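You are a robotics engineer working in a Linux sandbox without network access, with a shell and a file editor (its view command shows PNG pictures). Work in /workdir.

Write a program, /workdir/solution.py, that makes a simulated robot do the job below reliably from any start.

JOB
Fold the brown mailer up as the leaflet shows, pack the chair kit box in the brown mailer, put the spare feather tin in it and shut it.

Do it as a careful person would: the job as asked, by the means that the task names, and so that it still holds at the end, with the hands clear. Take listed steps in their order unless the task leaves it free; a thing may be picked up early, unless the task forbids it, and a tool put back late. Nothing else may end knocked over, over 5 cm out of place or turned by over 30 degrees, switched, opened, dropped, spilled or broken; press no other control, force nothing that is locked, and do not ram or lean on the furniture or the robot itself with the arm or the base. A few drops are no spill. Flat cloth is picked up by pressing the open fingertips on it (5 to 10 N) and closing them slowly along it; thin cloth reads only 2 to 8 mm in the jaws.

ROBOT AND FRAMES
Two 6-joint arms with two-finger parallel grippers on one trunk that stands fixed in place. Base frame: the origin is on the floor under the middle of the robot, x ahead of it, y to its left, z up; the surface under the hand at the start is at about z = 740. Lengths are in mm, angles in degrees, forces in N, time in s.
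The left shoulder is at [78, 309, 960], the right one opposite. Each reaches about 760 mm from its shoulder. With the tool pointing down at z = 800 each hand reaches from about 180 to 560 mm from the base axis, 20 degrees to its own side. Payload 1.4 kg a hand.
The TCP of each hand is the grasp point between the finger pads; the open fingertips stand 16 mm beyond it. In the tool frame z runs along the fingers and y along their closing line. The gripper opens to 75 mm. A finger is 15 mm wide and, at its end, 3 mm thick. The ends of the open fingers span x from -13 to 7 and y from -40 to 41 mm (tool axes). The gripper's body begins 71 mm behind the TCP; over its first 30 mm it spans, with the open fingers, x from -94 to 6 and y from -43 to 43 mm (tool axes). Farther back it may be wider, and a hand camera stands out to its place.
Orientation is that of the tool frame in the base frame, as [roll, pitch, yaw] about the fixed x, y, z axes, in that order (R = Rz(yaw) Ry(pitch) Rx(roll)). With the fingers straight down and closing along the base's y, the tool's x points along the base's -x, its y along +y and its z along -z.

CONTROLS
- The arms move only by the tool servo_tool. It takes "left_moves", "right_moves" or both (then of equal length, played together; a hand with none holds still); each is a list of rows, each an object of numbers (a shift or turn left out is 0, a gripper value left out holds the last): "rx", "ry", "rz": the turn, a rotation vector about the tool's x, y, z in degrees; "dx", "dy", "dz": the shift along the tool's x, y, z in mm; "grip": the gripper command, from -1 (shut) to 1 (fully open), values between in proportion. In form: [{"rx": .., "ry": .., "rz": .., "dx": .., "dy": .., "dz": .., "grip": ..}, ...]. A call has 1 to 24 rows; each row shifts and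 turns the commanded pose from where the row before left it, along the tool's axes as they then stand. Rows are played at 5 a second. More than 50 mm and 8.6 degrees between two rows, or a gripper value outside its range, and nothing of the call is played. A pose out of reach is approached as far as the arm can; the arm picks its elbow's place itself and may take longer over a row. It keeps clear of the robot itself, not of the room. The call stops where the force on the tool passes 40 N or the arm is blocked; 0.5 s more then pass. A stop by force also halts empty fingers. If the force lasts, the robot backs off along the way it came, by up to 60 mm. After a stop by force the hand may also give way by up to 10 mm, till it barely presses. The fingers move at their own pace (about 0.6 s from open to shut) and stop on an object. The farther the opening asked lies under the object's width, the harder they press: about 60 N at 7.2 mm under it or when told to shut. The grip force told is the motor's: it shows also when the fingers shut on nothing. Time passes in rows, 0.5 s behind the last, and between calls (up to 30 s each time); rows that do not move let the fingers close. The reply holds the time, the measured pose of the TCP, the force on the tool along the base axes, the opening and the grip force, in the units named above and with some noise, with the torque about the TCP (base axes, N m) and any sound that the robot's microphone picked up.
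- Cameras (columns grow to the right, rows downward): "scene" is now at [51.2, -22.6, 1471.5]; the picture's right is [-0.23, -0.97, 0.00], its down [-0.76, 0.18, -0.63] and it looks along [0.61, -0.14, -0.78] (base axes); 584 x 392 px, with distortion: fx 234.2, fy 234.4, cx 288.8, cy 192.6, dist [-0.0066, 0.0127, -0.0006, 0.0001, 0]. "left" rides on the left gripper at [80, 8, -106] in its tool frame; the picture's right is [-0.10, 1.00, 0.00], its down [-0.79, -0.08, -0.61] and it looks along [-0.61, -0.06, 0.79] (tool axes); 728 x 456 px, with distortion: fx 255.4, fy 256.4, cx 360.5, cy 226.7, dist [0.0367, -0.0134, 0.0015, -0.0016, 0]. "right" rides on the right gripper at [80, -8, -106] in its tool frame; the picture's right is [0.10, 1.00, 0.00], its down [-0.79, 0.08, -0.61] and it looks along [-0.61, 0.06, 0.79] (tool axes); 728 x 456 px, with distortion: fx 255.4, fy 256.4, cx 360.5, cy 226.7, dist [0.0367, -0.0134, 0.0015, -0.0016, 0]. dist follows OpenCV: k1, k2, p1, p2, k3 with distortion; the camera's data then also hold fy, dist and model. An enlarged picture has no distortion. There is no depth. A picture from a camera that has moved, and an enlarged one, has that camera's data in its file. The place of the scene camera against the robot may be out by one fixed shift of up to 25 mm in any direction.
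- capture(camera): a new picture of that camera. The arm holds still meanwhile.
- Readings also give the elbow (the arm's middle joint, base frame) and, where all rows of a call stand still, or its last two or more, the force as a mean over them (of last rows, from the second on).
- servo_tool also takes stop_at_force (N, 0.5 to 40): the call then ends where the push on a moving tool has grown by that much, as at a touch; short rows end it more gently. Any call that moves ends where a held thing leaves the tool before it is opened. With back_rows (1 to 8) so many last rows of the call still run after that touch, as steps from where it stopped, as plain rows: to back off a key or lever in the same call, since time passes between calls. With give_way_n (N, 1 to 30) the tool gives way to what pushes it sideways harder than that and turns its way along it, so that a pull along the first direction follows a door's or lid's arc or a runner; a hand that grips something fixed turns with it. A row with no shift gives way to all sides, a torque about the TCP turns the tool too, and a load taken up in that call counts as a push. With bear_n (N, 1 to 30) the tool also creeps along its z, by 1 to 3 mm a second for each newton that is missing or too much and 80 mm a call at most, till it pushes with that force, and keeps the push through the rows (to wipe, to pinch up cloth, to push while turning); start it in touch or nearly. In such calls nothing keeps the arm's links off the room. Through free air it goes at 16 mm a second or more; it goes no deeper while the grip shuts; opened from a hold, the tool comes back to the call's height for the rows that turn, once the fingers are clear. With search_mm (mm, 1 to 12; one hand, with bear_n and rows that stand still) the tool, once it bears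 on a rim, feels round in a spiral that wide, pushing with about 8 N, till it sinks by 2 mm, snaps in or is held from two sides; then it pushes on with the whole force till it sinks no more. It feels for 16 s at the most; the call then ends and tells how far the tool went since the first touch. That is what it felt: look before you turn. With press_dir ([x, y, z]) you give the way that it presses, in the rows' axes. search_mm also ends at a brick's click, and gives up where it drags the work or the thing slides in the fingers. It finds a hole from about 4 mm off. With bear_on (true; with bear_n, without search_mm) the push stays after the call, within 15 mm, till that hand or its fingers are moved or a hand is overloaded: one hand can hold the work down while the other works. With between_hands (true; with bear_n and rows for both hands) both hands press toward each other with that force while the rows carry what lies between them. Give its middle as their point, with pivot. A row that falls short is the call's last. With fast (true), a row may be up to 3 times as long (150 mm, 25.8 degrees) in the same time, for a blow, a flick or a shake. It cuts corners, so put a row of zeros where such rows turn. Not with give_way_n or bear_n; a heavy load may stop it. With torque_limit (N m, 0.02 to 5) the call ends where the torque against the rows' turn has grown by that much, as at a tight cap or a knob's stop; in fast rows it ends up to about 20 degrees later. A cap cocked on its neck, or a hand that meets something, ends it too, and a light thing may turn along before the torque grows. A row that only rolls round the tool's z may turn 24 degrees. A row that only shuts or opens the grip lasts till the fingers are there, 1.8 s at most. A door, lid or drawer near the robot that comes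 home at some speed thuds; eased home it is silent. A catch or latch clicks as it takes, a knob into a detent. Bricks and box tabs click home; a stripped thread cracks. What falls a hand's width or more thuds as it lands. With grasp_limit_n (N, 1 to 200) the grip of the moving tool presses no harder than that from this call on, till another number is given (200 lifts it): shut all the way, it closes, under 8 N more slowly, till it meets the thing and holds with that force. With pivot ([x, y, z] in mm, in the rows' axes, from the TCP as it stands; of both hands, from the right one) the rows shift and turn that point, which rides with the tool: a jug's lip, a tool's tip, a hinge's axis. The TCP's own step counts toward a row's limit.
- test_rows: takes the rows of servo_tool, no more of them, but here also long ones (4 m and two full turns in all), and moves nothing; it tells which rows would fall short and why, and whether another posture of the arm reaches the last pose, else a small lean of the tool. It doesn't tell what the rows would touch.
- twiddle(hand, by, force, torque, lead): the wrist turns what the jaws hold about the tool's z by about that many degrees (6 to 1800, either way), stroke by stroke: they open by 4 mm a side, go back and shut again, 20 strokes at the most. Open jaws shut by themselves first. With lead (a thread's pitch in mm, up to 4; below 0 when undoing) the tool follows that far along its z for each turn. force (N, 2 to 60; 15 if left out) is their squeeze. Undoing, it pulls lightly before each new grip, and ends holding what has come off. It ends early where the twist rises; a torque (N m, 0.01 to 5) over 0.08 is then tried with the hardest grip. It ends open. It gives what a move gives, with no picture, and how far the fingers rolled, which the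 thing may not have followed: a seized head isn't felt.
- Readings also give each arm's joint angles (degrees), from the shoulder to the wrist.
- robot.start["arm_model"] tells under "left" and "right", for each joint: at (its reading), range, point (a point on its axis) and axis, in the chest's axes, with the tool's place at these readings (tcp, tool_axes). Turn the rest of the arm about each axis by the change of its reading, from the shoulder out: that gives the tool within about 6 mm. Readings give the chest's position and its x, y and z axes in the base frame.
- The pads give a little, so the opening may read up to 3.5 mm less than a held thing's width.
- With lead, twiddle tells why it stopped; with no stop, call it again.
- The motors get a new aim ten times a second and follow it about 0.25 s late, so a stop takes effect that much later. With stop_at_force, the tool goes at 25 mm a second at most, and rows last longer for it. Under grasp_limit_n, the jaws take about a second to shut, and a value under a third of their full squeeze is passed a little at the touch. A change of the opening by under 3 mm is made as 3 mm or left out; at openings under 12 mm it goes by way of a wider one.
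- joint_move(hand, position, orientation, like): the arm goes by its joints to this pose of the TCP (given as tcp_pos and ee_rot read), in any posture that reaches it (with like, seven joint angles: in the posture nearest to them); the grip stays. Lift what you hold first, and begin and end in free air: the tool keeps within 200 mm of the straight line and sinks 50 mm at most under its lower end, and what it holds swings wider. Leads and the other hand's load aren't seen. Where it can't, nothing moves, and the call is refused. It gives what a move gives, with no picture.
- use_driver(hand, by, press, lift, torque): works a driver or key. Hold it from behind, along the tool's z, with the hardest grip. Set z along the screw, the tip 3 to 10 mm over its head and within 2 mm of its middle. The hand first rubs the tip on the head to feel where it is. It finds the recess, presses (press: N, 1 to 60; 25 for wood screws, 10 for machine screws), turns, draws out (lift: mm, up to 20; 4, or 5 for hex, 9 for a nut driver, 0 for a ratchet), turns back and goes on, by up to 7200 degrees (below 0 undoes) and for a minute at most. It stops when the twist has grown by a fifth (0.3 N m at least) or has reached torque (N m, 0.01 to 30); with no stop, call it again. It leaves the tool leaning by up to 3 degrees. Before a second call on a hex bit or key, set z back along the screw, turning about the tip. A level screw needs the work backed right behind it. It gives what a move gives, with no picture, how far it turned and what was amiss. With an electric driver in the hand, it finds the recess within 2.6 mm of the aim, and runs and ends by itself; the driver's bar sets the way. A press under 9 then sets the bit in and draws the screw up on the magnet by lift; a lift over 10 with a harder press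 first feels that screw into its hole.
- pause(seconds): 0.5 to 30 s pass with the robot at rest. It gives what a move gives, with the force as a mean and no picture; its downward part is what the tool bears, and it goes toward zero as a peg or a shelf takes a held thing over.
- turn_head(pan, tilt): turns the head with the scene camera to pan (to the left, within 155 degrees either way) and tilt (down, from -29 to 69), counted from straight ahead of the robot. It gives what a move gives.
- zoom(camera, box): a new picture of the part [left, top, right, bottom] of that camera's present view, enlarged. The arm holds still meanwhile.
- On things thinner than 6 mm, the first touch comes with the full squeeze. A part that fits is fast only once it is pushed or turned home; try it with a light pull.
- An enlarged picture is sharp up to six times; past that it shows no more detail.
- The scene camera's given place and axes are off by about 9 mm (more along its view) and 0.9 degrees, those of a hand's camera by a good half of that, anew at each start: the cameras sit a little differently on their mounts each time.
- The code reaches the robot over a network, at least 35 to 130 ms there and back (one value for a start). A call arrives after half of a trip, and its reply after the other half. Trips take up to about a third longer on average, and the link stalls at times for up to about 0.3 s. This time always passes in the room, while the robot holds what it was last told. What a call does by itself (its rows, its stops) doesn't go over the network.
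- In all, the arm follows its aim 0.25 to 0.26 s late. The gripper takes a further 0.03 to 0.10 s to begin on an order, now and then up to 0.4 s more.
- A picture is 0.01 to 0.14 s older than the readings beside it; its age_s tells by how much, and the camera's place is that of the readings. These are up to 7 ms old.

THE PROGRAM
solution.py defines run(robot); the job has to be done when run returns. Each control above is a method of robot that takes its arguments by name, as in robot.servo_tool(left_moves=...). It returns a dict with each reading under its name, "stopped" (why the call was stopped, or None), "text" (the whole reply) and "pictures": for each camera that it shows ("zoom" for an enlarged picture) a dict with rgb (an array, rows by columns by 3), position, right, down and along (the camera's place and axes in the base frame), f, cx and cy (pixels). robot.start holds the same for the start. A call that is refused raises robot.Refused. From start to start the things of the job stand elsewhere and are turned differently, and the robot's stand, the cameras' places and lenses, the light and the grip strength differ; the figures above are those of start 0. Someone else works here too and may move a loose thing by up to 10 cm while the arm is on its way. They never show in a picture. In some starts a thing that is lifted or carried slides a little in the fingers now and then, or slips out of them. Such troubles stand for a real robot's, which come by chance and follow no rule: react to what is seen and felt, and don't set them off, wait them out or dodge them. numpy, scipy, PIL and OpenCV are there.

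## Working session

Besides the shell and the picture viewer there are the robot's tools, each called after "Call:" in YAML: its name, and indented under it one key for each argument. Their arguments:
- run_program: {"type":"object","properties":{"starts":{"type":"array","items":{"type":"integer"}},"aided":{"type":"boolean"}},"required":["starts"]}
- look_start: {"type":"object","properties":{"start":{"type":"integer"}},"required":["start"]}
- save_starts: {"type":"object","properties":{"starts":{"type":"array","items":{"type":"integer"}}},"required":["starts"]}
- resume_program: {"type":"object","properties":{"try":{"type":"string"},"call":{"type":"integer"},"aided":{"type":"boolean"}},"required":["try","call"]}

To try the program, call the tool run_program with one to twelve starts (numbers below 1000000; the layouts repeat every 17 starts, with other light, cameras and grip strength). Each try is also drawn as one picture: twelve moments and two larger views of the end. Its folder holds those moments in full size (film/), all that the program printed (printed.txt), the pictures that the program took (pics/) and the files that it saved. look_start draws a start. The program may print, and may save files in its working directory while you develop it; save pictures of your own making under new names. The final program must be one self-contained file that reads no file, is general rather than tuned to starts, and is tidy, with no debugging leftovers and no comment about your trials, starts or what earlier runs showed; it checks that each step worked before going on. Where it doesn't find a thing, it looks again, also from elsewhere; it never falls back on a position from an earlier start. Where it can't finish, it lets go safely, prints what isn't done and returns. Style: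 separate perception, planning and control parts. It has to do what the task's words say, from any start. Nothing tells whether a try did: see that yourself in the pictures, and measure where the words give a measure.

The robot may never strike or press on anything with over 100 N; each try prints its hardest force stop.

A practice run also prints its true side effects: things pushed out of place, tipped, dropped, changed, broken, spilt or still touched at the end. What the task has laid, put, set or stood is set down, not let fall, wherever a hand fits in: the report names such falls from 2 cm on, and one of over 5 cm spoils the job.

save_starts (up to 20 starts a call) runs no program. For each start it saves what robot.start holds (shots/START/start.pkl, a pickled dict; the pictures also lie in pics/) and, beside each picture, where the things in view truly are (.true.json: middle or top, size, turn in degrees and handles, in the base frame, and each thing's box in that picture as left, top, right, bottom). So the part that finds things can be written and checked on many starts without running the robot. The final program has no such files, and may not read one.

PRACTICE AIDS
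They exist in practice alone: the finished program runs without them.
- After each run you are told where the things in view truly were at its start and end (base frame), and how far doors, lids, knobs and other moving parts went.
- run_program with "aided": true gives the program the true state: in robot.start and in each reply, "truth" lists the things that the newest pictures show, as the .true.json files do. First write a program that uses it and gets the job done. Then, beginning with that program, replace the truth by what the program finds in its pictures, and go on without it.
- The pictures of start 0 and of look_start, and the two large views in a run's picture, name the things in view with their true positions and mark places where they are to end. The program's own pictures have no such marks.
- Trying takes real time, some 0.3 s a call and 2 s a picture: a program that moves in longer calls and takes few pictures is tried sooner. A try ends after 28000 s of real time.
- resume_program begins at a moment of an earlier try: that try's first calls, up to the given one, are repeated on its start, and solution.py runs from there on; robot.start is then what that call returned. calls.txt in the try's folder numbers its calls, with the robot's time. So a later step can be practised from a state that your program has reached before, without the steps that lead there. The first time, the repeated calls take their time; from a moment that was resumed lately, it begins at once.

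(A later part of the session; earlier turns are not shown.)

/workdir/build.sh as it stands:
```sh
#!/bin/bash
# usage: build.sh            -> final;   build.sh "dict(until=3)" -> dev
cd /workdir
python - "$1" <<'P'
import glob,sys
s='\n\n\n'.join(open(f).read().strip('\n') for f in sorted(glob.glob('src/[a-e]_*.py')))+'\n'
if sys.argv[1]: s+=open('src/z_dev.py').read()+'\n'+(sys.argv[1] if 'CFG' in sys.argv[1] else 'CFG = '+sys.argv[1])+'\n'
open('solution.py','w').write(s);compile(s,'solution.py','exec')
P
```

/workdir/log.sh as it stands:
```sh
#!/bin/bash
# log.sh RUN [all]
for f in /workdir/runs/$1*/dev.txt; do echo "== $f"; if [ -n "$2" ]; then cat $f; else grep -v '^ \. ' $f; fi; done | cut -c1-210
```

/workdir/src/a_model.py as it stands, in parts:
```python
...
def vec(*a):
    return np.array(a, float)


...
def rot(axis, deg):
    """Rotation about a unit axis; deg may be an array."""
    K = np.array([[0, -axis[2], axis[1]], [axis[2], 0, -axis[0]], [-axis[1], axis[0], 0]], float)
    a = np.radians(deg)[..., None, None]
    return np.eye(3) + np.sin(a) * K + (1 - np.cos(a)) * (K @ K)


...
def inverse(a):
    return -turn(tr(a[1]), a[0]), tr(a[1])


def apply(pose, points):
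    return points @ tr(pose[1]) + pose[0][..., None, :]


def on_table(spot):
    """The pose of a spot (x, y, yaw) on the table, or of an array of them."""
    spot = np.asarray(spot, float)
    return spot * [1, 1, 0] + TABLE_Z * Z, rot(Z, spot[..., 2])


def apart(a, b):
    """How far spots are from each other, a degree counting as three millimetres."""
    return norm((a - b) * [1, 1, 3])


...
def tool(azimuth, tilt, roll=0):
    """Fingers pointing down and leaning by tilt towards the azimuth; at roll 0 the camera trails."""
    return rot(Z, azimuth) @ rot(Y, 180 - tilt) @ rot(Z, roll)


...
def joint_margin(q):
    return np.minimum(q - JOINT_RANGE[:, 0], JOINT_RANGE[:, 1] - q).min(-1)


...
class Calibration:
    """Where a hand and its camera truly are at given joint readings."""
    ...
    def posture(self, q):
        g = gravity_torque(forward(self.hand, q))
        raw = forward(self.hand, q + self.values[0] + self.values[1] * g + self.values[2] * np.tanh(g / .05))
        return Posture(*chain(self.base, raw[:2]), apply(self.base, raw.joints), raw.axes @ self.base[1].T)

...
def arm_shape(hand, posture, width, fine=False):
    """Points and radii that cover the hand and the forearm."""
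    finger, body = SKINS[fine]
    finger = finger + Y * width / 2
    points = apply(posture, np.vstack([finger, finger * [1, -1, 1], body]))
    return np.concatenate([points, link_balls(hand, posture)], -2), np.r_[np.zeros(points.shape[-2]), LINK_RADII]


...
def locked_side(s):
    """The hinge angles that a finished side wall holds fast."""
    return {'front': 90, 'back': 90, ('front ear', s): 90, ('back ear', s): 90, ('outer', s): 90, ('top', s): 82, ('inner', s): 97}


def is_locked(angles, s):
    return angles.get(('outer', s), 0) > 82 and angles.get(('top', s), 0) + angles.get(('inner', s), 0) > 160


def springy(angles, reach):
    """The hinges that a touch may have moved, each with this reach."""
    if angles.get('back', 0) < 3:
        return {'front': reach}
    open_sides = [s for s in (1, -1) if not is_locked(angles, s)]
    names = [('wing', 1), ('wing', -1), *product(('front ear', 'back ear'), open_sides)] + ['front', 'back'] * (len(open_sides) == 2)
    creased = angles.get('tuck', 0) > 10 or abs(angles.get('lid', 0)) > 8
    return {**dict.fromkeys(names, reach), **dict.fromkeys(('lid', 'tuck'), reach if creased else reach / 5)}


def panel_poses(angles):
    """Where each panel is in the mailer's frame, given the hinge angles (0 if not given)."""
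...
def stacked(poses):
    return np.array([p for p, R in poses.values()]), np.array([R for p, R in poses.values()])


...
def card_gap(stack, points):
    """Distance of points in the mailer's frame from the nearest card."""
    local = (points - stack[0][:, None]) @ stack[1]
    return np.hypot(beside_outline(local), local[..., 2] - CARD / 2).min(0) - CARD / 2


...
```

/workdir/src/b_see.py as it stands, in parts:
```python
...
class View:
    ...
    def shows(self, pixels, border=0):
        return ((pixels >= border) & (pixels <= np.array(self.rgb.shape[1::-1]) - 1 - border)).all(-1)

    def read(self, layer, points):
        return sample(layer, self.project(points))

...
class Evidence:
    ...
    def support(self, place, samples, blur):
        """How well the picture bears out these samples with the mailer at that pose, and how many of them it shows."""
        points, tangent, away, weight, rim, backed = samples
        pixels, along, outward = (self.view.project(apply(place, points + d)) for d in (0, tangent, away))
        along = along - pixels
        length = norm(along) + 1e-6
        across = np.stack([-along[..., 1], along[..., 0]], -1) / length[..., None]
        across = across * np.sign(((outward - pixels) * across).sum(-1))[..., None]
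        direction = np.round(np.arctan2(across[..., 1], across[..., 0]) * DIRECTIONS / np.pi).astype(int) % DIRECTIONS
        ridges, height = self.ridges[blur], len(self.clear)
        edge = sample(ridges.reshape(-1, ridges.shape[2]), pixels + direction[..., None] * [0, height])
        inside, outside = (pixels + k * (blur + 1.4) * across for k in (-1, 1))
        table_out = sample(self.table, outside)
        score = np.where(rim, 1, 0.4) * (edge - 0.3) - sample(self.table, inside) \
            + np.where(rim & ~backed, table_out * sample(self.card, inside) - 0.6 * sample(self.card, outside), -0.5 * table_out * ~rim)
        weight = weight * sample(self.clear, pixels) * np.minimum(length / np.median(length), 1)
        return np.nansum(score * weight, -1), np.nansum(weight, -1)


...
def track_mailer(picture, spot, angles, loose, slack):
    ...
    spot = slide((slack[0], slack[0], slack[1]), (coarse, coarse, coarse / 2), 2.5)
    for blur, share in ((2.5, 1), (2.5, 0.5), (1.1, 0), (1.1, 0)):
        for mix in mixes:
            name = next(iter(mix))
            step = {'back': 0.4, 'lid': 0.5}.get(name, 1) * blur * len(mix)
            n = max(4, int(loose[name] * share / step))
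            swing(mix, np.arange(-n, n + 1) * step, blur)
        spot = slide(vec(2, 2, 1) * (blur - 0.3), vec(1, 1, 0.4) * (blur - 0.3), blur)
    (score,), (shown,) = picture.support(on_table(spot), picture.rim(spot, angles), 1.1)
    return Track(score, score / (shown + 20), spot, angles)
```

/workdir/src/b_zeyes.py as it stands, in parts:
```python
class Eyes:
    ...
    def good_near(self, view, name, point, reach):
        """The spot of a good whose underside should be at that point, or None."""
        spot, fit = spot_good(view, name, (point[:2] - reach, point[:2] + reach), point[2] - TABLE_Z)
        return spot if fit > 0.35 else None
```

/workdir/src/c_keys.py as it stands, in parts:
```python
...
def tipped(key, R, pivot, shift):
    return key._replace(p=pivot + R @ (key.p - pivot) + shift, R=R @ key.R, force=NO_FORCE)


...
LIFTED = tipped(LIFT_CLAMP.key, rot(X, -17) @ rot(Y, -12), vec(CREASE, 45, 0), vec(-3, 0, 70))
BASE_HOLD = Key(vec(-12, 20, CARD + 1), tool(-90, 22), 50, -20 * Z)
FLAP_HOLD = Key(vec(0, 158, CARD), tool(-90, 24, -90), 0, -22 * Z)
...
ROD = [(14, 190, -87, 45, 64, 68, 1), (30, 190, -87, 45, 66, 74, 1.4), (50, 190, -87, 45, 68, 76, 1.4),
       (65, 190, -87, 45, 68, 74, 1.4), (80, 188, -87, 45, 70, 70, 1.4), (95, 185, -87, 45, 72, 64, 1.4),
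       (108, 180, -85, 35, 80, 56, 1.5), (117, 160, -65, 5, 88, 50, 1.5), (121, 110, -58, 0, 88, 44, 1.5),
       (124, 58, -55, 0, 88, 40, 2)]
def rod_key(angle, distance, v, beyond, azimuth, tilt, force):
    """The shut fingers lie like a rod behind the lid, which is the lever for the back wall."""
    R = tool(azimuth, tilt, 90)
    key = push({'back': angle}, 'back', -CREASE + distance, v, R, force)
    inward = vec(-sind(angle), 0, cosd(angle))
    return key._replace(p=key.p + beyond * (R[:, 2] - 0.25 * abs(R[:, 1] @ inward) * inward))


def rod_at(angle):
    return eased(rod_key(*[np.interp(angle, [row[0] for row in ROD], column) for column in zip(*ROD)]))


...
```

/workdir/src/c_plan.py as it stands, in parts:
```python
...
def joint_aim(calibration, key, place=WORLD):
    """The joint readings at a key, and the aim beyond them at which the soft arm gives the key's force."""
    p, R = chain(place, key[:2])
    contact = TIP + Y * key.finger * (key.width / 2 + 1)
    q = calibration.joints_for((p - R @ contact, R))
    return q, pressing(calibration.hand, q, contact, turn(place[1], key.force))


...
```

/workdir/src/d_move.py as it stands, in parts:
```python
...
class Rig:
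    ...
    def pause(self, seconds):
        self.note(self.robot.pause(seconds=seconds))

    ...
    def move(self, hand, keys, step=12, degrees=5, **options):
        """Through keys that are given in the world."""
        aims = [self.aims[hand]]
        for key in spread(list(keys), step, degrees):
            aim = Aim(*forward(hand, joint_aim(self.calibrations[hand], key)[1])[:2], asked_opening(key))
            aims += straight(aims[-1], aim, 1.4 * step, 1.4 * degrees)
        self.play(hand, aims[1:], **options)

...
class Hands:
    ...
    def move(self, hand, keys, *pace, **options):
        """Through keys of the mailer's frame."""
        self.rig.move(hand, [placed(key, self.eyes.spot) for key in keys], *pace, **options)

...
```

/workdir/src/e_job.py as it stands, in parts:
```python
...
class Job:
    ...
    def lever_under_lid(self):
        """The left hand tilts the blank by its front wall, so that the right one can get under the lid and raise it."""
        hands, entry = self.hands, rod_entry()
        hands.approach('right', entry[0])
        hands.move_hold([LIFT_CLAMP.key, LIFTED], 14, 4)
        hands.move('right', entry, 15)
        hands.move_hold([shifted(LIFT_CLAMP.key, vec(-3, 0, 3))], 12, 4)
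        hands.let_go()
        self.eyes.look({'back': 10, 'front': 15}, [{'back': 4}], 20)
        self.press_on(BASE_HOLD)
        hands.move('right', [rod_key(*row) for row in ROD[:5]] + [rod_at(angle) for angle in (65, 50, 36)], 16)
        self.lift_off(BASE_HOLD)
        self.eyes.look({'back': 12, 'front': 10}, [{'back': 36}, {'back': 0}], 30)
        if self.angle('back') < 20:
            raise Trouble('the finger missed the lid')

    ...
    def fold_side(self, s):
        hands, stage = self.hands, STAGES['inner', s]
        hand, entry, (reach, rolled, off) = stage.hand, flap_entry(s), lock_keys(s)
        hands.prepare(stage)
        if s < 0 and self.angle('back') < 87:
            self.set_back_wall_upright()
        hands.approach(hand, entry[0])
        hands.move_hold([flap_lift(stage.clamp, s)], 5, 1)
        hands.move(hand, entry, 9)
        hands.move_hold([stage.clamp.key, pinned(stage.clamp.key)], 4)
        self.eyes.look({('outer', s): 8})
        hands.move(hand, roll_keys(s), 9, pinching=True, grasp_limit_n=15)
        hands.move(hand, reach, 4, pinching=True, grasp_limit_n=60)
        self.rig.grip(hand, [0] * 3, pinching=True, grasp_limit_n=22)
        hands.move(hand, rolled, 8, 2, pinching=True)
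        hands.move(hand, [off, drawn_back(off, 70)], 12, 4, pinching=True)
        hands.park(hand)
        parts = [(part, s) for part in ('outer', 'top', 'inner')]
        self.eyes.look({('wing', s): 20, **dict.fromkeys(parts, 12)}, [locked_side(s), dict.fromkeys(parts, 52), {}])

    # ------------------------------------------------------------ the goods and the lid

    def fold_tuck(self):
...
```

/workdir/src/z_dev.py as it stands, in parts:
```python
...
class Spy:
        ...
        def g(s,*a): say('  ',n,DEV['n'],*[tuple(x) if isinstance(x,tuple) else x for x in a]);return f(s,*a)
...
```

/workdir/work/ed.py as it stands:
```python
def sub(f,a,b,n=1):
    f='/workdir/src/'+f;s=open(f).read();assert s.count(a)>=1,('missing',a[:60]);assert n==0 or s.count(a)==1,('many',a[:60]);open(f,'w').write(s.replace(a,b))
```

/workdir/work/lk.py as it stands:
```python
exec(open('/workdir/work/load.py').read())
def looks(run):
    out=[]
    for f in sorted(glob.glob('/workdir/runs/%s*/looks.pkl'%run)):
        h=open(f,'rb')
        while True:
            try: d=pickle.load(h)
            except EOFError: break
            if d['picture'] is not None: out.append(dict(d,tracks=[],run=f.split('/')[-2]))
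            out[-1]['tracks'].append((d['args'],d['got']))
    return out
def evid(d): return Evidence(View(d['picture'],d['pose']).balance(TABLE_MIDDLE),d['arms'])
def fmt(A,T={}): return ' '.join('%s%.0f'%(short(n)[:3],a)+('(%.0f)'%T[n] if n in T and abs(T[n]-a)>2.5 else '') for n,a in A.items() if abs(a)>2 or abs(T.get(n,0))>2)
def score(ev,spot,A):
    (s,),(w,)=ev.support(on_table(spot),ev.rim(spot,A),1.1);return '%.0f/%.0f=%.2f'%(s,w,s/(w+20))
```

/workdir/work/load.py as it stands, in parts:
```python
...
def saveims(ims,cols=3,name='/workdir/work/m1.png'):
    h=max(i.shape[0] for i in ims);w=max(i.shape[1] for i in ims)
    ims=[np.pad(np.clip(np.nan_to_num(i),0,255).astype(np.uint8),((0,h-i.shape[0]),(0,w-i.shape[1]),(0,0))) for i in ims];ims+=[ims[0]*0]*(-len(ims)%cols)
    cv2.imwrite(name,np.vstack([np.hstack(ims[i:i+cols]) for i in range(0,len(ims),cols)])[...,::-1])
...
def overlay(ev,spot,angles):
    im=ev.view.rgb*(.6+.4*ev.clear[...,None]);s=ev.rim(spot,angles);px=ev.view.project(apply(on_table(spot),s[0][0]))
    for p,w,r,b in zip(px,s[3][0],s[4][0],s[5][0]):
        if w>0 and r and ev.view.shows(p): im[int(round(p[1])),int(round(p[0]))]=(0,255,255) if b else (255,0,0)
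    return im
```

Call:
resume_program:
  try: "093_start19"
  call: 114
  aided: true

```text
start 19: the program ran to its end; ended at 292 s after 40 calls; force stops 0; side effects: none; picture: runs/099_start19/film.png
truly, at the start (base frame, mm): brown mailer middle [306.0, -139.0, 741.0], turned -99.0 degrees; chair kit box middle [374.0, 238.0, 751.0], turned 49.0 degrees; brown mailer inside top [310.0, -140.0, 743.0], turned -99.0 degrees; spare feather tin middle [234.0, 107.0, 749.0], turned 80.0 degrees; brown mailer left inner wall middle [338.0, 65.0, 741.0], turned to 0.0 degrees (shut 90.0, open 0.0); brown mailer left wall top middle [332.0, 31.0, 741.0], turned to 0.0 degrees (shut 90.0, open 0.0); brown mailer left outer wall middle [327.0, -5.0, 741.0], turned to 0.0 degrees (shut 90.0, open 0.0); brown mailer left front ear middle [243.0, -5.0, 741.0], turned to -0.0 degrees (shut 90.0, open 0.0); brown mailer left back ear middle [406.0, -31.0, 741.0], turned to 0.0 degrees (shut 90.0, open 0.0); brown mailer front wall middle [223.0, -126.0, 741.0], turned to -0.0 degrees (shut 90.0, open 0.0); brown mailer back wall middle [389.0, -152.0, 741.0], turned to -0.0 degrees (shut 90.0, open 0.0); brown mailer right outer wall middle [285.0, -273.0, 741.0], turned to -0.0 degrees (shut 90.0, open 0.0); brown mailer right front ear middle [206.0, -247.0, 742.0], turned to 0.0 degrees (shut 90.0, open 0.0); brown mailer left lid wing middle [488.0, -50.0, 741.0], turned to 0.0 degrees (shut 90.0, open 0.0); mailer leaflet middle [580.0, 190.0, 873.0], turned -92.0 degrees; brown mailer right back ear middle [369.0, -273.0, 742.0], turned to 0.0 degrees (shut 90.0, open 0.0)
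truly, at the end (base frame, mm): brown mailer middle [336.0, -153.0, 741.0], turned -87.0 degrees; chair kit box middle [374.0, 238.0, 751.0], turned 49.0 degrees; spare feather tin middle [234.0, 107.0, 749.0], turned 80.0 degrees; brown mailer right lid wing middle [487.0, -262.0, 806.0], turned to 0.1 degrees (shut 90.0, open 0.0); brown mailer front wall middle [274.0, -156.0, 772.0], turned to 71.7 degrees (shut 90.0, open 0.0); brown mailer tuck flap middle [546.0, -143.0, 852.0], turned to 1.4 degrees (shut 90.0, open 0.0); brown mailer back wall middle [414.0, -149.0, 760.0], turned to 33.5 degrees (shut 90.0, open 0.0); brown mailer lid middle [482.0, -146.0, 806.0], turned to 1.4 degrees (shut 90.0, open 0.0); brown mailer left front ear middle [269.0, -34.0, 771.0], turned to 0.0 degrees (shut 90.0, open 0.0); brown mailer left outer wall middle [329.0, -17.0, 741.0], turned to -0.0 degrees (shut 90.0, open 0.0); brown mailer left back ear middle [407.0, -27.0, 759.0], turned to 0.9 degrees (shut 90.0, open 0.0); brown mailer right back ear middle [419.0, -272.0, 759.0], turned to 0.2 degrees (shut 90.0, open 0.0); brown mailer right front ear middle [280.0, -278.0, 771.0], turned to -0.0 degrees (shut 90.0, open 0.0); brown mailer left wall top middle [327.0, 19.0, 742.0], turned to 0.4 degrees (shut 90.0, open 0.0); brown mailer right outer wall middle [342.0, -289.0, 742.0], turned to 0.0 degrees (shut 90.0, open 0.0); brown mailer left inner wall middle [326.0, 53.0, 742.0], turned to 0.3 degrees (shut 90.0, open 0.0)
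truly, parts that move: brown mailer left inner wall turns from 90 (shut) to 0 (open) degrees: 0 at the start, 0 to 0.3 on the way, 0.3 at the end; brown mailer left wall top turns from 90 (shut) to 0 (open) degrees: 0 at the start, -0.1 to 0.4 on the way, 0.4 at the end; brown mailer left outer wall turns from 90 (shut) to 0 (open) degrees: 0 at the start, 0 to 1.2 on the way, -0 at the end; brown mailer left front ear turns from 90 (shut) to 0 (open) degrees: -0 at the start, -0 to -0 on the way, 0 at the end; brown mailer left back ear turns from 90 (shut) to 0 (open) degrees: 0 at the start, 0 to 0.9 on the way, 0.9 at the end; brown mailer front wall turns from 90 (shut) to 0 (open) degrees: -0 at the start, -0 to 94.2 on the way, 71.7 at the end; brown mailer back wall turns from 90 (shut) to 0 (open) degrees: -0 at the start, -0 to 70.7 on the way, 33.5 at the end; brown mailer right outer wall turns from 90 (shut) to 0 (open) degrees: -0 at the start, -0 to 0.4 on the way, 0 at the end
```

```bash
cd /workdir; ./log.sh 099 all | sed -n '12,70p' | cut -c1-130
```

```text
 look 123 0.62:154 [350 -155 -8] e[-0.8 -0.6 -0.4] fr90
  124 approach r 11 tip [205 -161 44] lead [-3 -1 2] 0.1 F [-5 3 1] w 32.7
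  125 test l 8 tip [-66 59 96] lead [2 -3 3] 1.1 F [3 -4 -0] w 2.3
lifted [345.1 -146 -7.3] back 0.1 lid 0.0 front 69.2
  127 test r 11 tip [258 -49 18] lead [0 -1 -2] 0.3 F [-7 0 4] w 0.0
under [344.1 -146 -7.3] back 0.1 lid 0.0 front 69.3
  129 test l 4 tip [-56 48 38] lead [-1 -0 -3] 0.8 F [-4 5 1] w 2.3
down [350.2 -146.9 -6.3] back 2.8 lid 2.0 front 94.2
  131 let_go l 19 tip [-64 48 84] lead [0 -1 3] 0.2 F [-0 -0 -2] w 56.6
 look 132 0.51:102 [359 -148 -4] e[1.5 -1.9 -0.3] fr70 ba8(2) li0
  133 press_on l 2 tip [-70 45 143] lead [1 -1 4] 0.3 F [1 1 -3] w 49.7
  134 press_on l 3 tip [-14 22 49] lead [2 -2 0] 0.2 F [-3 3 -0] w 49.7
  135 press_on l 14 tip [-14 21 1] lead [-40 61 -78] 14.4 F [0 -1 22] w 49.7
pressed [357.1 -145.8 -3.3] back 5.7 lid 3.8 front 71.8
  137 test r 2 tip [261 -61 16] lead [-2 12 5] 2.2 F [-3 -3 -1] w 0.0
14 [360.1 -144.8 -1.3] back 5.4 lid 3.7 front 71.8
gap 92.2330828107905
  139 test r 3 tip [249 -60 63] lead [-9 13 13] 3.9 F [5 -4 -5] w 0.0
30 [360.1 -143.8 -1.3] back 14.0 lid 11.0 front 71.8
gap 92.41192690250466
  141 test r 4 tip [212 -60 122] lead [-14 15 9] 4.6 F [6 -6 -3] w 0.0
50 [360.1 -143.8 -1.3] back 33.5 lid 13.0 front 71.8
gap 92.41241151800364
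  143 test r 3 tip [170 -61 157] lead [-16 16 2] 4.6 F [7 -6 -1] w 0.0
65 [361.1 -143.8 -1.3] back 50.2 lid 12.7 front 71.8
gap 92.41533397588682
  145 test r 3 tip [116 -58 170] lead [-14 12 -0] 3.7 F [-2 -2 1] w 0.0
80 [361.1 -143.8 -1.3] back 70.7 lid 9.0 front 71.8
gap 49.91791377784574
  147 test r 3 tip [164 -55 155] lead [-7 8 2] 2.8 F [-3 -2 0] w 0.0
65 [361.1 -143.8 -0.3] back 57.5 lid 6.1 front 71.8
  149 test r 3 tip [203 -49 127] lead [-3 3 1] 1.4 F [-4 0 2] w 0.0
50 [361.1 -143.8 -0.3] back 45.3 lid 4.0 front 71.8
  151 test r 3 tip [231 -47 89] lead [-0 -0 0] 0.5 F [-5 0 2] w 0.0
36 [361.1 -143.8 -0.3] back 39.3 lid 2.4 front 71.8
  153 lift_off l 11 tip [-15 19 85] lead [3 1 4] 0.3 F [-0 0 -2] w 49.7
off [353.1 -144.9 3.7] back 33.5 lid 1.4 front 71.7
```

```bash
cd /workdir/work; cat > t2.py <<'E'
exec(open('load.py').read())
cal=Calibration('left')
for spot in (vec(342,-140,0),vec(361,-144,-1),vec(330,-200,10),vec(350,-100,-10)):
  for k in (BASE_HOLD,tipped(BASE_HOLD,rot(Y,-8),BASE_HOLD.p,-8*X)):
    q,aim=joint_aim(cal,k,on_table(spot));pts,rad=arm_shape('left',cal.posture(q),k.width,True);loc=apply(inverse(on_table(spot)),pts)
    hi=loc[:,2]>12
    print(spot,'%.0f'%joint_margin(aim),[round((card_gap(stacked(panel_poses({'back':a,'front':72})),loc)-rad)[hi].min()) for a in (0,70,75,80,85,90,95)])
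E
timeout 100 python t2.py
```

```text
[ 342. -140.    0.] 55 [10, 10, 10, 10, 3, -16, -35]
[ 342. -140.    0.] 62 [-1, -1, -1, -1, -1, -1, -1]
[ 361. -144.   -1.] 50 [10, 10, 10, 10, -1, -19, -35]
[ 361. -144.   -1.] 57 [-1, -1, -1, -1, -1, -1, -1]
[ 330. -200.   10.] 38 [10, 10, 10, 10, 10, 3, -16]
[ 330. -200.   10.] 40 [-1, -1, -1, -1, -1, -1, -1]
[ 350. -100.  -10.] 56 [10, 10, 10, 5, -13, -32, -33]
[ 350. -100.  -10.] 71 [-1, -1, -1, -1, -1, -1, -12]
```

```bash
cd /workdir; python - <<'E'
exec(open('work/ed.py').read())
sub('e_job.py',"""        hands.move('right', [rod_key(*row) for row in ROD[:5]] + [rod_at(angle) for angle in (65, 50, 36)], 16)
""","""        hands.move('right', [rod_key(*row) for row in ROD[:5]] + [rod_at(91)], 16)
        self.rig.pause(4)
        hands.move('right', [rod_at(angle) for angle in (80, 65, 50, 30)], 20)
""")
sub('e_job.py',"[{'back': 36}, {'back': 0}], 30)","[{'back': 44}, {'back': 0}], 30)")
sub('b_zeyes.py',"""        return spot if fit > 0.35 else None""","""        return spot if fit > 0.17 else None""")
sub('c_keys.py',"tool(-90, 22), 50, -20 * Z)","tool(-90, 22), 50, -20 * Z, card={'back': 74})")
E
./build.sh "dict(resume=('098_start19',188),fails=0)"
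```

```text
(no output)
```

Call:
resume_program:
  try: "098_start19"
  call: 188
  aided: true

```text
start 19: the program ran to its end; ended at 643 s after 89 calls; force stops 0; side effects: mailer right side is still touched; mailer right inner is still touched; picture: runs/100_start19/film.png
truly, at the start (base frame, mm): brown mailer middle [306.0, -139.0, 741.0], turned -99.0 degrees; chair kit box middle [374.0, 238.0, 751.0], turned 49.0 degrees; brown mailer inside top [310.0, -140.0, 743.0], turned -99.0 degrees; spare feather tin middle [234.0, 107.0, 749.0], turned 80.0 degrees; brown mailer left inner wall middle [338.0, 65.0, 741.0], turned to 0.0 degrees (shut 90.0, open 0.0); brown mailer left wall top middle [332.0, 31.0, 741.0], turned to 0.0 degrees (shut 90.0, open 0.0); brown mailer left outer wall middle [327.0, -5.0, 741.0], turned to 0.0 degrees (shut 90.0, open 0.0); brown mailer left front ear middle [243.0, -5.0, 741.0], turned to -0.0 degrees (shut 90.0, open 0.0); brown mailer left back ear middle [406.0, -31.0, 741.0], turned to 0.0 degrees (shut 90.0, open 0.0); brown mailer front wall middle [223.0, -126.0, 741.0], turned to -0.0 degrees (shut 90.0, open 0.0); brown mailer back wall middle [389.0, -152.0, 741.0], turned to -0.0 degrees (shut 90.0, open 0.0); brown mailer right outer wall middle [285.0, -273.0, 741.0], turned to -0.0 degrees (shut 90.0, open 0.0); brown mailer right front ear middle [206.0, -247.0, 742.0], turned to 0.0 degrees (shut 90.0, open 0.0); brown mailer left lid wing middle [488.0, -50.0, 741.0], turned to 0.0 degrees (shut 90.0, open 0.0); mailer leaflet middle [580.0, 190.0, 873.0], turned -92.0 degrees; brown mailer right back ear middle [369.0, -273.0, 742.0], turned to 0.0 degrees (shut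 90.0, open 0.0)
truly, at the end (base frame, mm): brown mailer middle [363.0, -146.0, 741.0], turned -89.0 degrees; chair kit box middle [391.0, 297.0, 751.0], turned 49.0 degrees; brown mailer inside top [367.0, -146.0, 743.0], turned -89.0 degrees; spare feather tin middle [252.0, 295.0, 749.0], turned 80.0 degrees; brown mailer right inner wall middle [365.0, -243.0, 775.0], turned to 96.1 degrees (shut 90.0, open 0.0); brown mailer right outer wall middle [365.0, -250.0, 774.0], turned to 90.0 degrees (shut 90.0, open 0.0); brown mailer right front ear middle [336.0, -247.0, 773.0], turned to 89.5 degrees (shut 90.0, open 0.0); brown mailer right wall top middle [365.0, -246.0, 807.0], turned to 84.3 degrees (shut 90.0, open 0.0); brown mailer right lid wing middle [418.0, -261.0, 856.0], turned to 0.1 degrees (shut 90.0, open 0.0); brown mailer front wall middle [311.0, -148.0, 774.0], turned to 89.2 degrees (shut 90.0, open 0.0); brown mailer back wall middle [415.0, -145.0, 774.0], turned to 89.2 degrees (shut 90.0, open 0.0); brown mailer lid middle [416.0, -145.0, 856.0], turned to 0.5 degrees (shut 90.0, open 0.0); brown mailer tuck flap middle [416.0, -145.0, 935.0], turned to 0.4 degrees (shut 90.0, open 0.0); brown mailer left inner wall middle [361.0, -50.0, 776.0], turned to 95.6 degrees (shut 90.0, open 0.0); brown mailer left front ear middle [332.0, -47.0, 773.0], turned to 89.4 degrees (shut 90.0, open 0.0); brown mailer left wall top middle [361.0, -46.0, 807.0], turned to 83.7 degrees (shut 90.0, open 0.0)
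truly, parts that move: brown mailer left inner wall turns from 90 (shut) to 0 (open) degrees: 0 at the start, 0 to 104.8 on the way, 95.6 at the end; brown mailer left wall top turns from 90 (shut) to 0 (open) degrees: 0 at the start, -0.1 to 99 on the way, 83.7 at the end; brown mailer left outer wall turns from 90 (shut) to 0 (open) degrees: 0 at the start, -0.1 to 90.4 on the way, 89.6 at the end; brown mailer left front ear turns from 90 (shut) to 0 (open) degrees: -0 at the start, -0 to 148.2 on the way, 89.4 at the end; brown mailer left back ear turns from 90 (shut) to 0 (open) degrees: 0 at the start, -72.3 to 138.3 on the way, 89.4 at the end; brown mailer front wall turns from 90 (shut) to 0 (open) degrees: -0 at the start, -0 to 94.3 on the way, 89.2 at the end; brown mailer back wall turns from 90 (shut) to 0 (open) degrees: -0 at the start, -0 to 160.8 on the way, 89.2 at the end; brown mailer right outer wall turns from 90 (shut) to 0 (open) degrees: -0 at the start, -0 to 90.4 on the way, 90 at the end
7 8 9 GAVE UP trouble the mailer does not look as expected
[377 -138 3] e[-2.8 -0.1 0.9] fr90 ba92 tu2 lfe86(89) lbe78? lo10(90) lt0(84) li0(96) rfe90? rbe90? ro89 rt84 ri97
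```

```bash
cd /workdir; ./log.sh 100 all | cut -c1-150 | sed 's/ r[a-z]*[0-9]*?//g'
```

```text
== /workdir/runs/100_start19/dev.txt
STEP 7 fold the left front ear in call 188 t=None real 243
 take 188 ('right', 'side', -6, 34, 0)
  189 let_go l 24 tip [-71 60 84] lead [-0 -1 3] 0.3 F [3 -5 -2] w 72.0
  190 park l 2 tip [-70 89 147] lead [1 -0 3] 0.2 F [1 -2 -1] w 72.0
  191 park l 19 tip [-115 665 242] lead [-0 -1 2] 0.5 F [3 3 2] w 72.0
 look 192 0.40:180 [372 -128 3] e[-0.7 1.4 -0.5] fr90 ba92? tu2 lfe-2? lbe-37? lw2? rfe90 rbe90 ro89 rt84 ri97
 good 193 kit [388 245 49] 0.92 e[1.4 -1.6 -0.7]
 good 193 tin [250 113 0] 0.81 e[1.7 -0.8 -0 ]
  194 approach r 9 tip [-39 -99 85] lead [-3 -1 1] 0.3 F [-1 -3 0] w 39.8
 look 195 0.43:136 [372 -129 3] e[-0.7 0.6 -0.5] fr90 ba92 tu2 lfe-2 lbe-37? lw2 rfe90 rbe90 ro89 rt84 ri97
  196 take r 16 tip [-4 -99 32] lead [-2 -1 0] 0.2 F [-0 0 -1] w 8.7
  197 take r 8 tip [-4 -99 32] lead [-2 -1 0] 0.2 F [-0 0 0] w 8.7
  198 take r 4 tip [-5 -98 31] lead [-23 -6 -15] 4.6 F [-3 -1 11] w 8.7
 look 199 0.43:133 [373 -127 3] e[0.1 0.2 -0.5] fr90 ba92 tu2 lfe-2 lbe-37 lw2? rfe90 rbe90 ro89 rt84 ri97
  200 approach l 19 tip [-83 134 66] lead [-1 -1 -3] 0.7 F [-0 2 3] w 0.0
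  201 fold_ear l 23 tip [-28 74 40] lead [-8 -2 -1] 1.6 F [-1 3 -1] w 0.0
  203 fold_ear l 12 tip [-21 172 75] lead [0 1 1] 0.2 F [4 -2 -4] w 0.0
 look 204 0.36:104/0.35:99 [375 -128 3] e[0.5 0.4 -0.1] fr90 ba92? tu2? lfe88 lbe-37? lw2 rfe90 rbe90 ro89 rt84 ri97
STEP 8 fold the left back ear in call 204 t=480.9 real 301
 set_aside 204 tin
  205 let_go r 17 tip [-43 -100 85] lead [-2 -1 1] 0.2 F [2 -1 -1] w 39.6
  206 park l 24 tip [-123 664 244] lead [-0 -0 -0] 0.6 F [-3 -5 -4] w 0.0
  207 park r 9 tip [-155 -370 241] lead [1 -4 1] 0.4 F [-1 5 -4] w 39.6
 look 208 0.40:180 [375 -127 2] e[0.5 1.2 -0.4] fr90 ba92? tu2 lfe88? lbe-35? lw2? rfe90 rbe90 ro89 rt84 ri97
 good 209 kit [388 245 50] 0.92 e[1.4 -1.6 0.3]
 good 209 tin [249 113 0] 0.80 e[1.2 -0.8 -0 ]
  210 pick_up l 19 tip [-116 245 76] lead [-0 1 -0] 0.3 F [-3 3 0] w 75.0
 good 211 tin [249 117 0] 0.43 e[1.2 3.2 -0 ]
  212 pick_up l 5 tip [-116 249 9] lead [0 0 -3] 0.4 F [-2 1 2] w 75.0
  213 pick_up l 6 tip [-117 250 7] lead [1 -1 -1] 0.2 F [-1 1 0] w 43.9
 MOVED 214 spare feather tin [234 107 749] [19 187 29]
  214 set_aside l 15 tip [-93 437 36] lead [0 0 -0] 0.6 F [2 -1 -2] w 43.9
 MOVED 215 spare feather tin [253 294 778] [-2 1 -12]
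  215 set_down l 1 tip [-94 437 24] lead [1 -1 -2] 0.5 F [-2 -1 3] w 43.9
 MOVED 216 spare feather tin [251 295 766] [1 0 -17]
  216 set_down l 4 tip [-93 437 7] lead [0 0 -3] 0.4 F [-2 2 9] w 43.9
  217 set_down l 3 tip [-93 437 6] lead [1 -0 -2] 0.3 F [-1 1 1] w 55.0
  218 set_down l 5 tip [-94 437 102] lead [1 -1 2] 0.4 F [-0 1 -2] w 55.0
  219 park l 19 tip [-128 663 244] lead [0 0 -0] 0.4 F [-5 -4 -4] w 55.0
 look 220 0.40:182 [375 -127 2] e[0.5 1.2 -0.4] fr90 ba92? tu2 lfe88? lbe-35? lw2? rfe90 rbe90 ro89 rt84 ri97
 good 221 kit [388 245 50] 0.92 e[1.4 -1.6 0.3]
 good 221 tin [264 300 0] 0.84 e[0.6 -1.5 -0 ]
 take 221 ('right', 'side', -6, 34, 0)
  222 approach r 9 tip [-40 -98 86] lead [-2 -2 -1] 0.2 F [4 1 -1] w 39.6
 look 223 0.42:132 [375 -128 2] e[0.5 0.4 -0.4] fr90 ba92 tu2 lfe88 lbe-35? lw2 rfe90 rbe90 ro89 rt84 ri97
  224 take r 16 tip [-6 -100 31] lead [0 0 1] 0.2 F [-1 -1 -0] w 8.7
  225 take r 8 tip [-6 -100 31] lead [-0 0 1] 0.2 F [-1 -0 -1] w 8.7
  226 take r 4 tip [-6 -99 30] lead [-21 -5 -14] 4.3 F [-1 -0 12] w 8.7
 look 227 0.41:126 [375 -127 2] e[-0.5 0.2 -1 ] fr90 ba92 tu2 lfe88 lbe-35 lw2? rfe90 rbe90 ro89 rt84 ri97
 carry 227 [366 -136 19]
  228 carry r 10 tip [15 -106 30] lead [-22 -4 -15] 4.3 F [-0 -1 11] w 8.7
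 look 229 0.46:150 [367 -136 19] e[-0.2 -0.3 -0.4] fr90 ba92 tu2 lfe86 lbe-36 lw2? rfe90 rbe90 ro89 rt84 ri97
  230 approach l 15 tip [92 136 107] lead [-0 -1 -3] 0.4 F [4 -1 -0] w 0.0
  231 approach l 2 tip [93 135 47] lead [-0 1 -2] 0.1 F [0 0 1] w 0.0
  233 fold_ear l 25 tip [30 76 30] lead [6 -6 6] 1.7 F [-3 2 -4] w 0.0
  235 fold_ear l 11 tip [17 177 61] lead [-0 -0 -0] 0.1 F [0 -3 -5] w 0.0
 look 236 0.40:132/0.36:113 [368 -136 19] e[0.2 -0.1 -0 ] fr90 ba92? tu2? lfe86? lbe79 lw2 rfe90 rbe90 ro89 rt84 ri97
STEP 9 lock the left wall call 236 t=556.1 real 392
 set_aside 236 kit
  237 let_go r 17 tip [-40 -101 86] lead [-3 0 0] 0.4 F [3 0 -2] w 39.8
  238 park l 17 tip [74 677 243] lead [0 0 1] 0.8 F [-1 -1 -2] w 0.0
  239 park r 11 tip [-238 -309 241] lead [-4 -3 1] 0.3 F [0 2 -3] w 39.8
 look 240 0.41:188 [368 -136 19] e[0.2 -0.1 -0 ] fr90 ba92? tu2 lfe88? lbe76? lw2? rfe90 rbe90 ro89 rt84 ri97
 good 241 kit [388 245 49] 0.92 e[1.4 -1.6 -0.7]
 good 241 tin [264 300 0] 0.83 e[0.6 -1.5 -0 ]
  242 pick_up l 9 tip [142 357 78] lead [-2 -2 -2] 0.2 F [3 -1 1] w 75.0
 good 243 kit [387 246 49] 0.94 e[0.9 -1.1 -0.7]
  244 pick_up l 5 tip [140 356 9] lead [0 -1 -3] 0.2 F [2 -1 -0] w 75.0
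 MOVED 245 chair kit box [374 238 751] [-2 1 0]
  245 pick_up l 6 tip [139 357 7] lead [1 -2 -1] 0.3 F [0 -0 1] w 44.9
 MOVED 246 chair kit box [372 239 751] [19 57 30]
  246 set_aside l 8 tip [174 406 36] lead [2 -1 -0] 0.4 F [-5 1 -0] w 44.9
 MOVED 247 chair kit box [391 296 781] [1 1 -14]
  247 set_down l 1 tip [176 406 23] lead [0 -1 -1] 0.2 F [0 1 1] w 44.9
 MOVED 248 chair kit box [392 297 767] [-1 0 -16]
  248 set_down l 4 tip [175 407 7] lead [1 -1 -3] 0.2 F [-2 -0 4] w 44.9
  249 set_down l 3 tip [175 407 6] lead [1 -1 -2] 0.3 F [-1 -0 1] w 55.0
  250 set_down l 5 tip [174 407 101] lead [2 -1 3] 0.4 F [-0 -1 -2] w 55.0
  251 park l 8 tip [72 677 241] lead [2 -0 2] 0.7 F [-1 -1 -3] w 55.0
 look 252 0.40:186 [368 -135 19] e[0.2 0.7 -0 ] fr90 ba92? tu2 lfe89? lbe76? lw2? rfe90 rbe90 ro89 rt84 ri97
 good 253 kit [404 304 49] 0.93 e[1.1 -1.3 -0.7]
 good 253 tin [264 300 0] 0.84 e[0.6 -1.5 -0 ]
 take 253 ('right', 'side', -6, 34, 0)
  254 approach r 11 tip [-42 -101 86] lead [0 1 -0] 0.4 F [4 -1 0] w 39.8
 look 255 0.41:160 [368 -136 19] e[0.2 -0.1 0.3] fr90 ba92 tu2 lfe89 lbe76(80) lw2? rfe90 rbe90 ro89 rt84 ri97
  256 take r 16 tip [-5 -101 31] lead [-1 1 1] 0.2 F [-2 0 0] w 8.7
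  257 take r 8 tip [-4 -101 32] lead [-2 1 0] 0.1 F [-1 1 -0] w 8.7
  258 take r 4 tip [-4 -100 31] lead [-24 3 -16] 4.4 F [-1 -1 10] w 8.7
 look 259 0.43:148 [369 -136 18] e[-0 -0.1 -0.3] fr90 ba92 tu2 lfe89 lbe76(80) lw2? rfe90 rbe90 ro89 rt84 ri97
 carry 259 [380 -136 2]
  260 carry r 10 tip [-25 -98 31] lead [-20 3 -15] 4.1 F [-3 -0 12] w 8.7
 look 261 0.40:129 [378 -138 2] e[-0.2 -0.7 0.3] fr90 ba92 tu2 lfe86 lbe78 rfe90 rbe90 ro89 rt84 ri97
  262 approach l 15 tip [-8 262 25] lead [-0 -0 -1] 0.3 F [3 0 -3] w 0.0
  263 fold_side r 5 tip [-5 -101 38] lead [2 1 3] 0.9 F [1 -0 -3] w 8.7
  264 fold_side l 7 tip [-10 222 10] lead [2 -1 -1] 0.6 F [-1 2 2] w 0.0
  265 fold_side r 7 tip [-4 -98 31] lead [-21 -4 -15] 4.3 F [-4 -0 14] w 8.7
 look 266 0.38:125 [377 -138 3] e[0.2 -1 -0.1] fr90 ba92 tu2? lfe86 lbe78? lo10(7) lt0(4) li0(3) rfe90 rbe90 ro89 rt84 ri97
  268 fold_side l 38 tip [-11 93 48] lead [-3 -2 -11] 0.8 F [-4 6 3] w 22.8
  269 fold_side l 14 tip [4 99 20] lead [-2 2 -5] 1.0 F [1 -3 2] w 9.4
  270 fold_side l 3 tip [4 98 20] lead [-2 2 -5] 1.0 F [-0 -1 2] w 8.7
 >> 271 heard: click
  271 fold_side l 11 tip [4 104 20] lead [-1 7 -7] 3.4 F [-3 11 4] w 22.8
  272 fold_side l 10 tip [-45 100 85] lead [1 -2 2] 0.7 F [3 -4 -1] w 40.0
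  273 park l 2 tip [-45 99 144] lead [0 -2 3] 0.7 F [0 1 -2] w 40.0
  274 park l 18 tip [-127 675 241] lead [2 -1 3] 0.5 F [1 -0 -3] w 40.0
 look 277 0.26:105/-0.01:-3/-0.03:-9/0.29:118/0.29:116/-0.04:-12/-0.05:-16 [377 -138 3] e[-2.8 -0.1 0.9] fr90 ba92 tu2 lfe86(89) lbe78? lo10(90) lt0(8
TROUBLE 277 the mailer does not look as expected ['look', 'look']
GAVE UP trouble the mailer does not look as expected
END 277 640.5 real 523
```

```bash
cd /workdir/work; sed -n 240,254p ../src/b_see.py; cat > t3.py <<'E'
exec(open('lk.py').read())
ims=[]
for d in looks('100'):
    if d['n'] not in (252,275): continue
    ev=evid(d);a,g=max(d['tracks'],key=lambda t:t[1][0]);T={**g[3],**d['ta']}
    print(d['n'],'got',score(ev,g[2],g[3]),'truth',score(ev,d['ts'],T),g[2]-d['ts'],fmt(g[3],d['ta']))
    ims+=[cv2.resize(overlay(ev,g[2],g[3])[70:330,170:450],None,fx=2.4,fy=2.4,interpolation=0)]
saveims(ims,2)
E
timeout 100 python t3.py
```

```text
def card_samples():
    """Points on the rim of both faces of every panel: panel, place, outward normal and the crease they lie on."""
    names, rows = list(PANELS), []
    for index, (name, panel) in enumerate(PANELS.items()):
        for point, normal in zip(*edge_samples(panel.outline, 8, 5)):
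            crease = -1
            for other, part in PANELS.items():
                if part.parent and name in (other, part.parent) and abs((point - part.hinge) @ np.cross(part.axis, Z)) < 0.2:
                    crease = names.index(other)
            rows += [(index, point + depth * Z, normal, crease) for depth in (0, CARD)]
    return [np.array(column) for column in zip(*rows)]


CARD_SAMPLES = card_samples()
DIRECTIONS = 12
252 got 186/441=0.40 truth 189/411=0.44 [ 0.2  0.7 -0. ] fro90 bac92 lbe76 rbe90 tuc2 lfe89 lw2 rfe90 ro89 rt84 ri97
275 got 105/381=0.26 truth 9/357=0.02 [ 0.2 -3.1  0.6] fro90 bac90 lbe90 rbe90 tuc2 lfe90 rfe90 ro89 rt84 ri97 lo88 lt92 li97
```

View /workdir/work/m1.png

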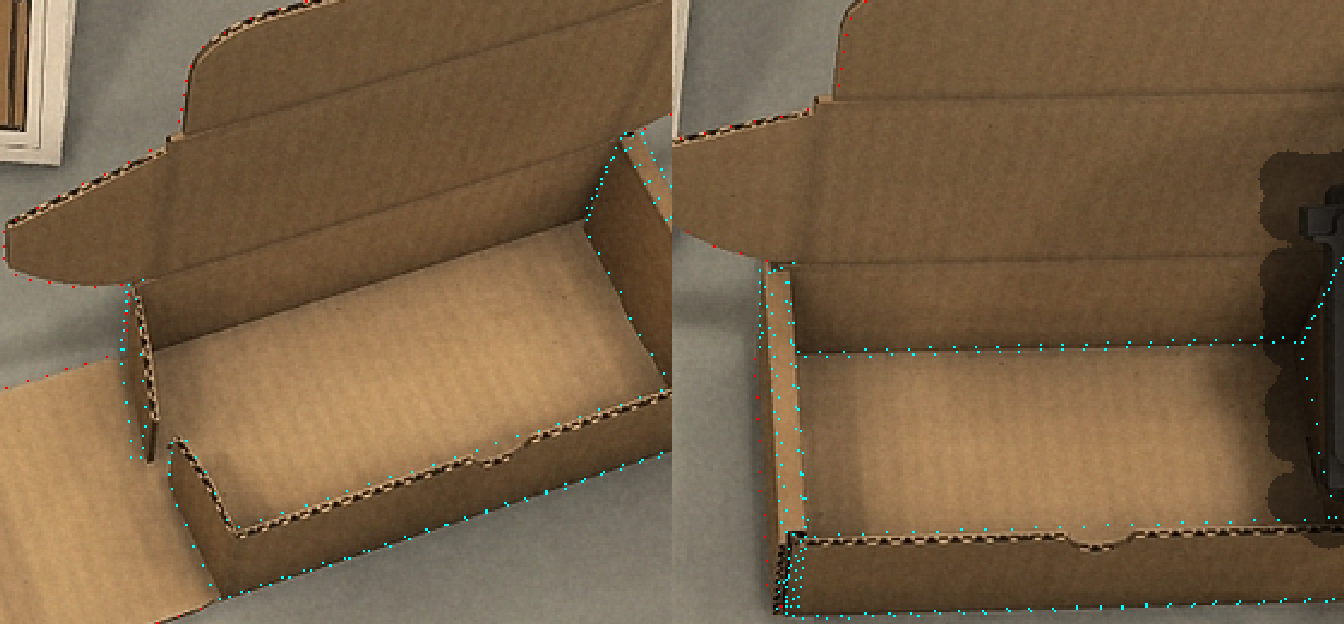

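```bash
cd /workdir; python - <<'E'
exec(open('work/ed.py').read())
sub('b_see.py',"""        return np.nansum(score * weight, -1), np.nansum(weight, -1)""","""        return np.nansum(score * weight, -1), np.nansum((np.where(rim, 0.7, 0.28) + (rim & ~backed)) * weight, -1)""")
sub('b_see.py',"with the mailer at that pose, and how many of them it shows.","with the mailer at that pose, and the most that it could.")
sub('b_see.py',"""    (score,), (shown,) = picture""","""    (score,), (most,) = picture""")
sub('b_see.py',"score / (shown + 20)","score / (most + 20)")
sub('a_model.py',"""+ ['front', 'back'] * (len(open_sides) == 2)
""","""+ ['front', 'back'] * (len(open_sides) == 2)
""")
sub('a_model.py',"return {**dict.fromkeys(names, reach),","return {'back': 2.5, **dict.fromkeys(names, reach),")
E
cd work; cat > t3.py <<'E'
exec(open('lk.py').read())
for run in ('097','098','100'):
  o=[]
  for d in looks(run):
    ev=evid(d)
    o.append('%d:'%d['n']+'/'.join(score(ev,g[2],g[3]).split('=')[1].replace('0.','.')+('!' if d['ts'] is not None and apart(g[2],d['ts'])>6 else '') for a,g in d['tracks']))
  print(run,' '.join(o))
E
timeout 200 python t3.py
```

```text
097 116:.64 119:.57 123:.64 129:.46 136:.47/.36 147:.59/.56/.24 150:.54 154:.26 155:.13! 156:-.10!
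098 116:.65 119:.56 123:.66 129:.47 136:.32/-.03! 137:.37 138:.48/.44 149:.63/.61/.18 152:.59 156:.58 158:.58 163:.60/.58 169:.59/.56 175:.61 180:.49 188:.50/.07/.04 192:.46 195:.49 199:.47 204:.44/.46 207:.40 213:.41/.43 219:.41/.39 223:.40
100 192:.50 195:.52 199:.52 204:.47/.44 208:.50 220:.51 223:.51 227:.49 229:.55 236:.51/.45 240:.52 252:.51 255:.51 259:.52 261:.49 266:.49 275:.37/-.01/-.03 276:.44 277:.43/-.05/-.06
```

```bash
cd /workdir; python - <<'E'
exec(open('work/ed.py').read())
sub('e_job.py',"""[locked_side(s), dict.fromkeys(parts, 52), {}])
""","""[locked_side(s), dict.fromkeys(parts, 52), {}])
        if is_locked(self.eyes.angles, s):
            self.eyes.angles.update(locked_side(s))
""")
E
./build.sh "dict(resume=('100_start19',236),fails=0)"
cat > log.sh <<'E'
#!/bin/bash
# log.sh RUN [all]
for f in /workdir/runs/$1*/dev.txt; do echo "== $f"; if [ -n "$2" ]; then cat $f; else grep -v '^ \. ' $f; fi; done | sed -E 's/ (fr|[lr](fe|be|o))(89|90)\??( |$)/ /g; s/ (fr|[lr](fe|be|o))(89|90)\??( |$)/ /g; s/ [lr](t8[24]|i97)\??//g; s/ +/ /g' | cut -c1-180
E
```

```text
(no output)
```

Call:
resume_program:
  try: "100_start19"
  call: 236
  aided: true

```text
start 19: the program ran to its end; ended at 881 s after 131 calls; force stops 0; side effects: none; picture: runs/101_start19/film.png
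truly, at the start (base frame, mm): brown mailer middle [306.0, -139.0, 741.0], turned -99.0 degrees; chair kit box middle [374.0, 238.0, 751.0], turned 49.0 degrees; brown mailer inside top [310.0, -140.0, 743.0], turned -99.0 degrees; spare feather tin middle [234.0, 107.0, 749.0], turned 80.0 degrees; brown mailer left inner wall middle [338.0, 65.0, 741.0], turned to 0.0 degrees (shut 90.0, open 0.0); brown mailer left wall top middle [332.0, 31.0, 741.0], turned to 0.0 degrees (shut 90.0, open 0.0); brown mailer left outer wall middle [327.0, -5.0, 741.0], turned to 0.0 degrees (shut 90.0, open 0.0); brown mailer left front ear middle [243.0, -5.0, 741.0], turned to -0.0 degrees (shut 90.0, open 0.0); brown mailer left back ear middle [406.0, -31.0, 741.0], turned to 0.0 degrees (shut 90.0, open 0.0); brown mailer front wall middle [223.0, -126.0, 741.0], turned to -0.0 degrees (shut 90.0, open 0.0); brown mailer back wall middle [389.0, -152.0, 741.0], turned to -0.0 degrees (shut 90.0, open 0.0); brown mailer right outer wall middle [285.0, -273.0, 741.0], turned to -0.0 degrees (shut 90.0, open 0.0); brown mailer right front ear middle [206.0, -247.0, 742.0], turned to 0.0 degrees (shut 90.0, open 0.0); brown mailer left lid wing middle [488.0, -50.0, 741.0], turned to 0.0 degrees (shut 90.0, open 0.0); mailer leaflet middle [580.0, 190.0, 873.0], turned -92.0 degrees; brown mailer right back ear middle [369.0, -273.0, 742.0], turned to 0.0 degrees (shut 90.0, open 0.0)
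truly, at the end (base frame, mm): brown mailer middle [342.0, -82.0, 741.0], turned -75.0 degrees; spare feather tin middle [323.0, -25.0, 752.0], turned 95.0 degrees; brown mailer right wall top middle [368.0, -178.0, 807.0], turned to 83.8 degrees (shut 90.0, open 0.0); brown mailer right outer wall middle [369.0, -182.0, 774.0], turned to 89.6 degrees (shut 90.0, open 0.0); brown mailer right inner wall middle [367.0, -175.0, 776.0], turned to 95.5 degrees (shut 90.0, open 0.0); brown mailer right lid wing middle [366.0, -166.0, 781.0], turned to 100.1 degrees (shut 90.0, open 0.0)
truly, parts that move: brown mailer left inner wall turns from 90 (shut) to 0 (open) degrees: 0 at the start, 0 to 107.3 on the way, 96.4 at the end; brown mailer left wall top turns from 90 (shut) to 0 (open) degrees: 0 at the start, 0 to 99.5 on the way, 83 at the end; brown mailer left outer wall turns from 90 (shut) to 0 (open) degrees: 0 at the start, 0 to 90.4 on the way, 89.6 at the end; brown mailer left front ear turns from 90 (shut) to 0 (open) degrees: -0 at the start, -0 to 148.2 on the way, 89.4 at the end; brown mailer left back ear turns from 90 (shut) to 0 (open) degrees: 0 at the start, -35.2 to 138.3 on the way, 89.4 at the end; brown mailer front wall turns from 90 (shut) to 0 (open) degrees: -0 at the start, -0 to 90.1 on the way, 89.2 at the end; brown mailer back wall turns from 90 (shut) to 0 (open) degrees: -0 at the start, -0 to 91.2 on the way, 91.2 at the end; brown mailer right outer wall turns from 90 (shut) to 0 (open) degrees: -0 at the start, -0 to 90.4 on the way, 89.6 at the end
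9 10 11 12 13 14 15 DONE
[359 -73 15] e[0.4 0.6 -0.4] fr90? ba92? li87? tu88? lfe90? lbe90? lo90? lt82? li97? lw90? rfe90? rbe90? ro89 rt84 ri97 rw90(100)
```

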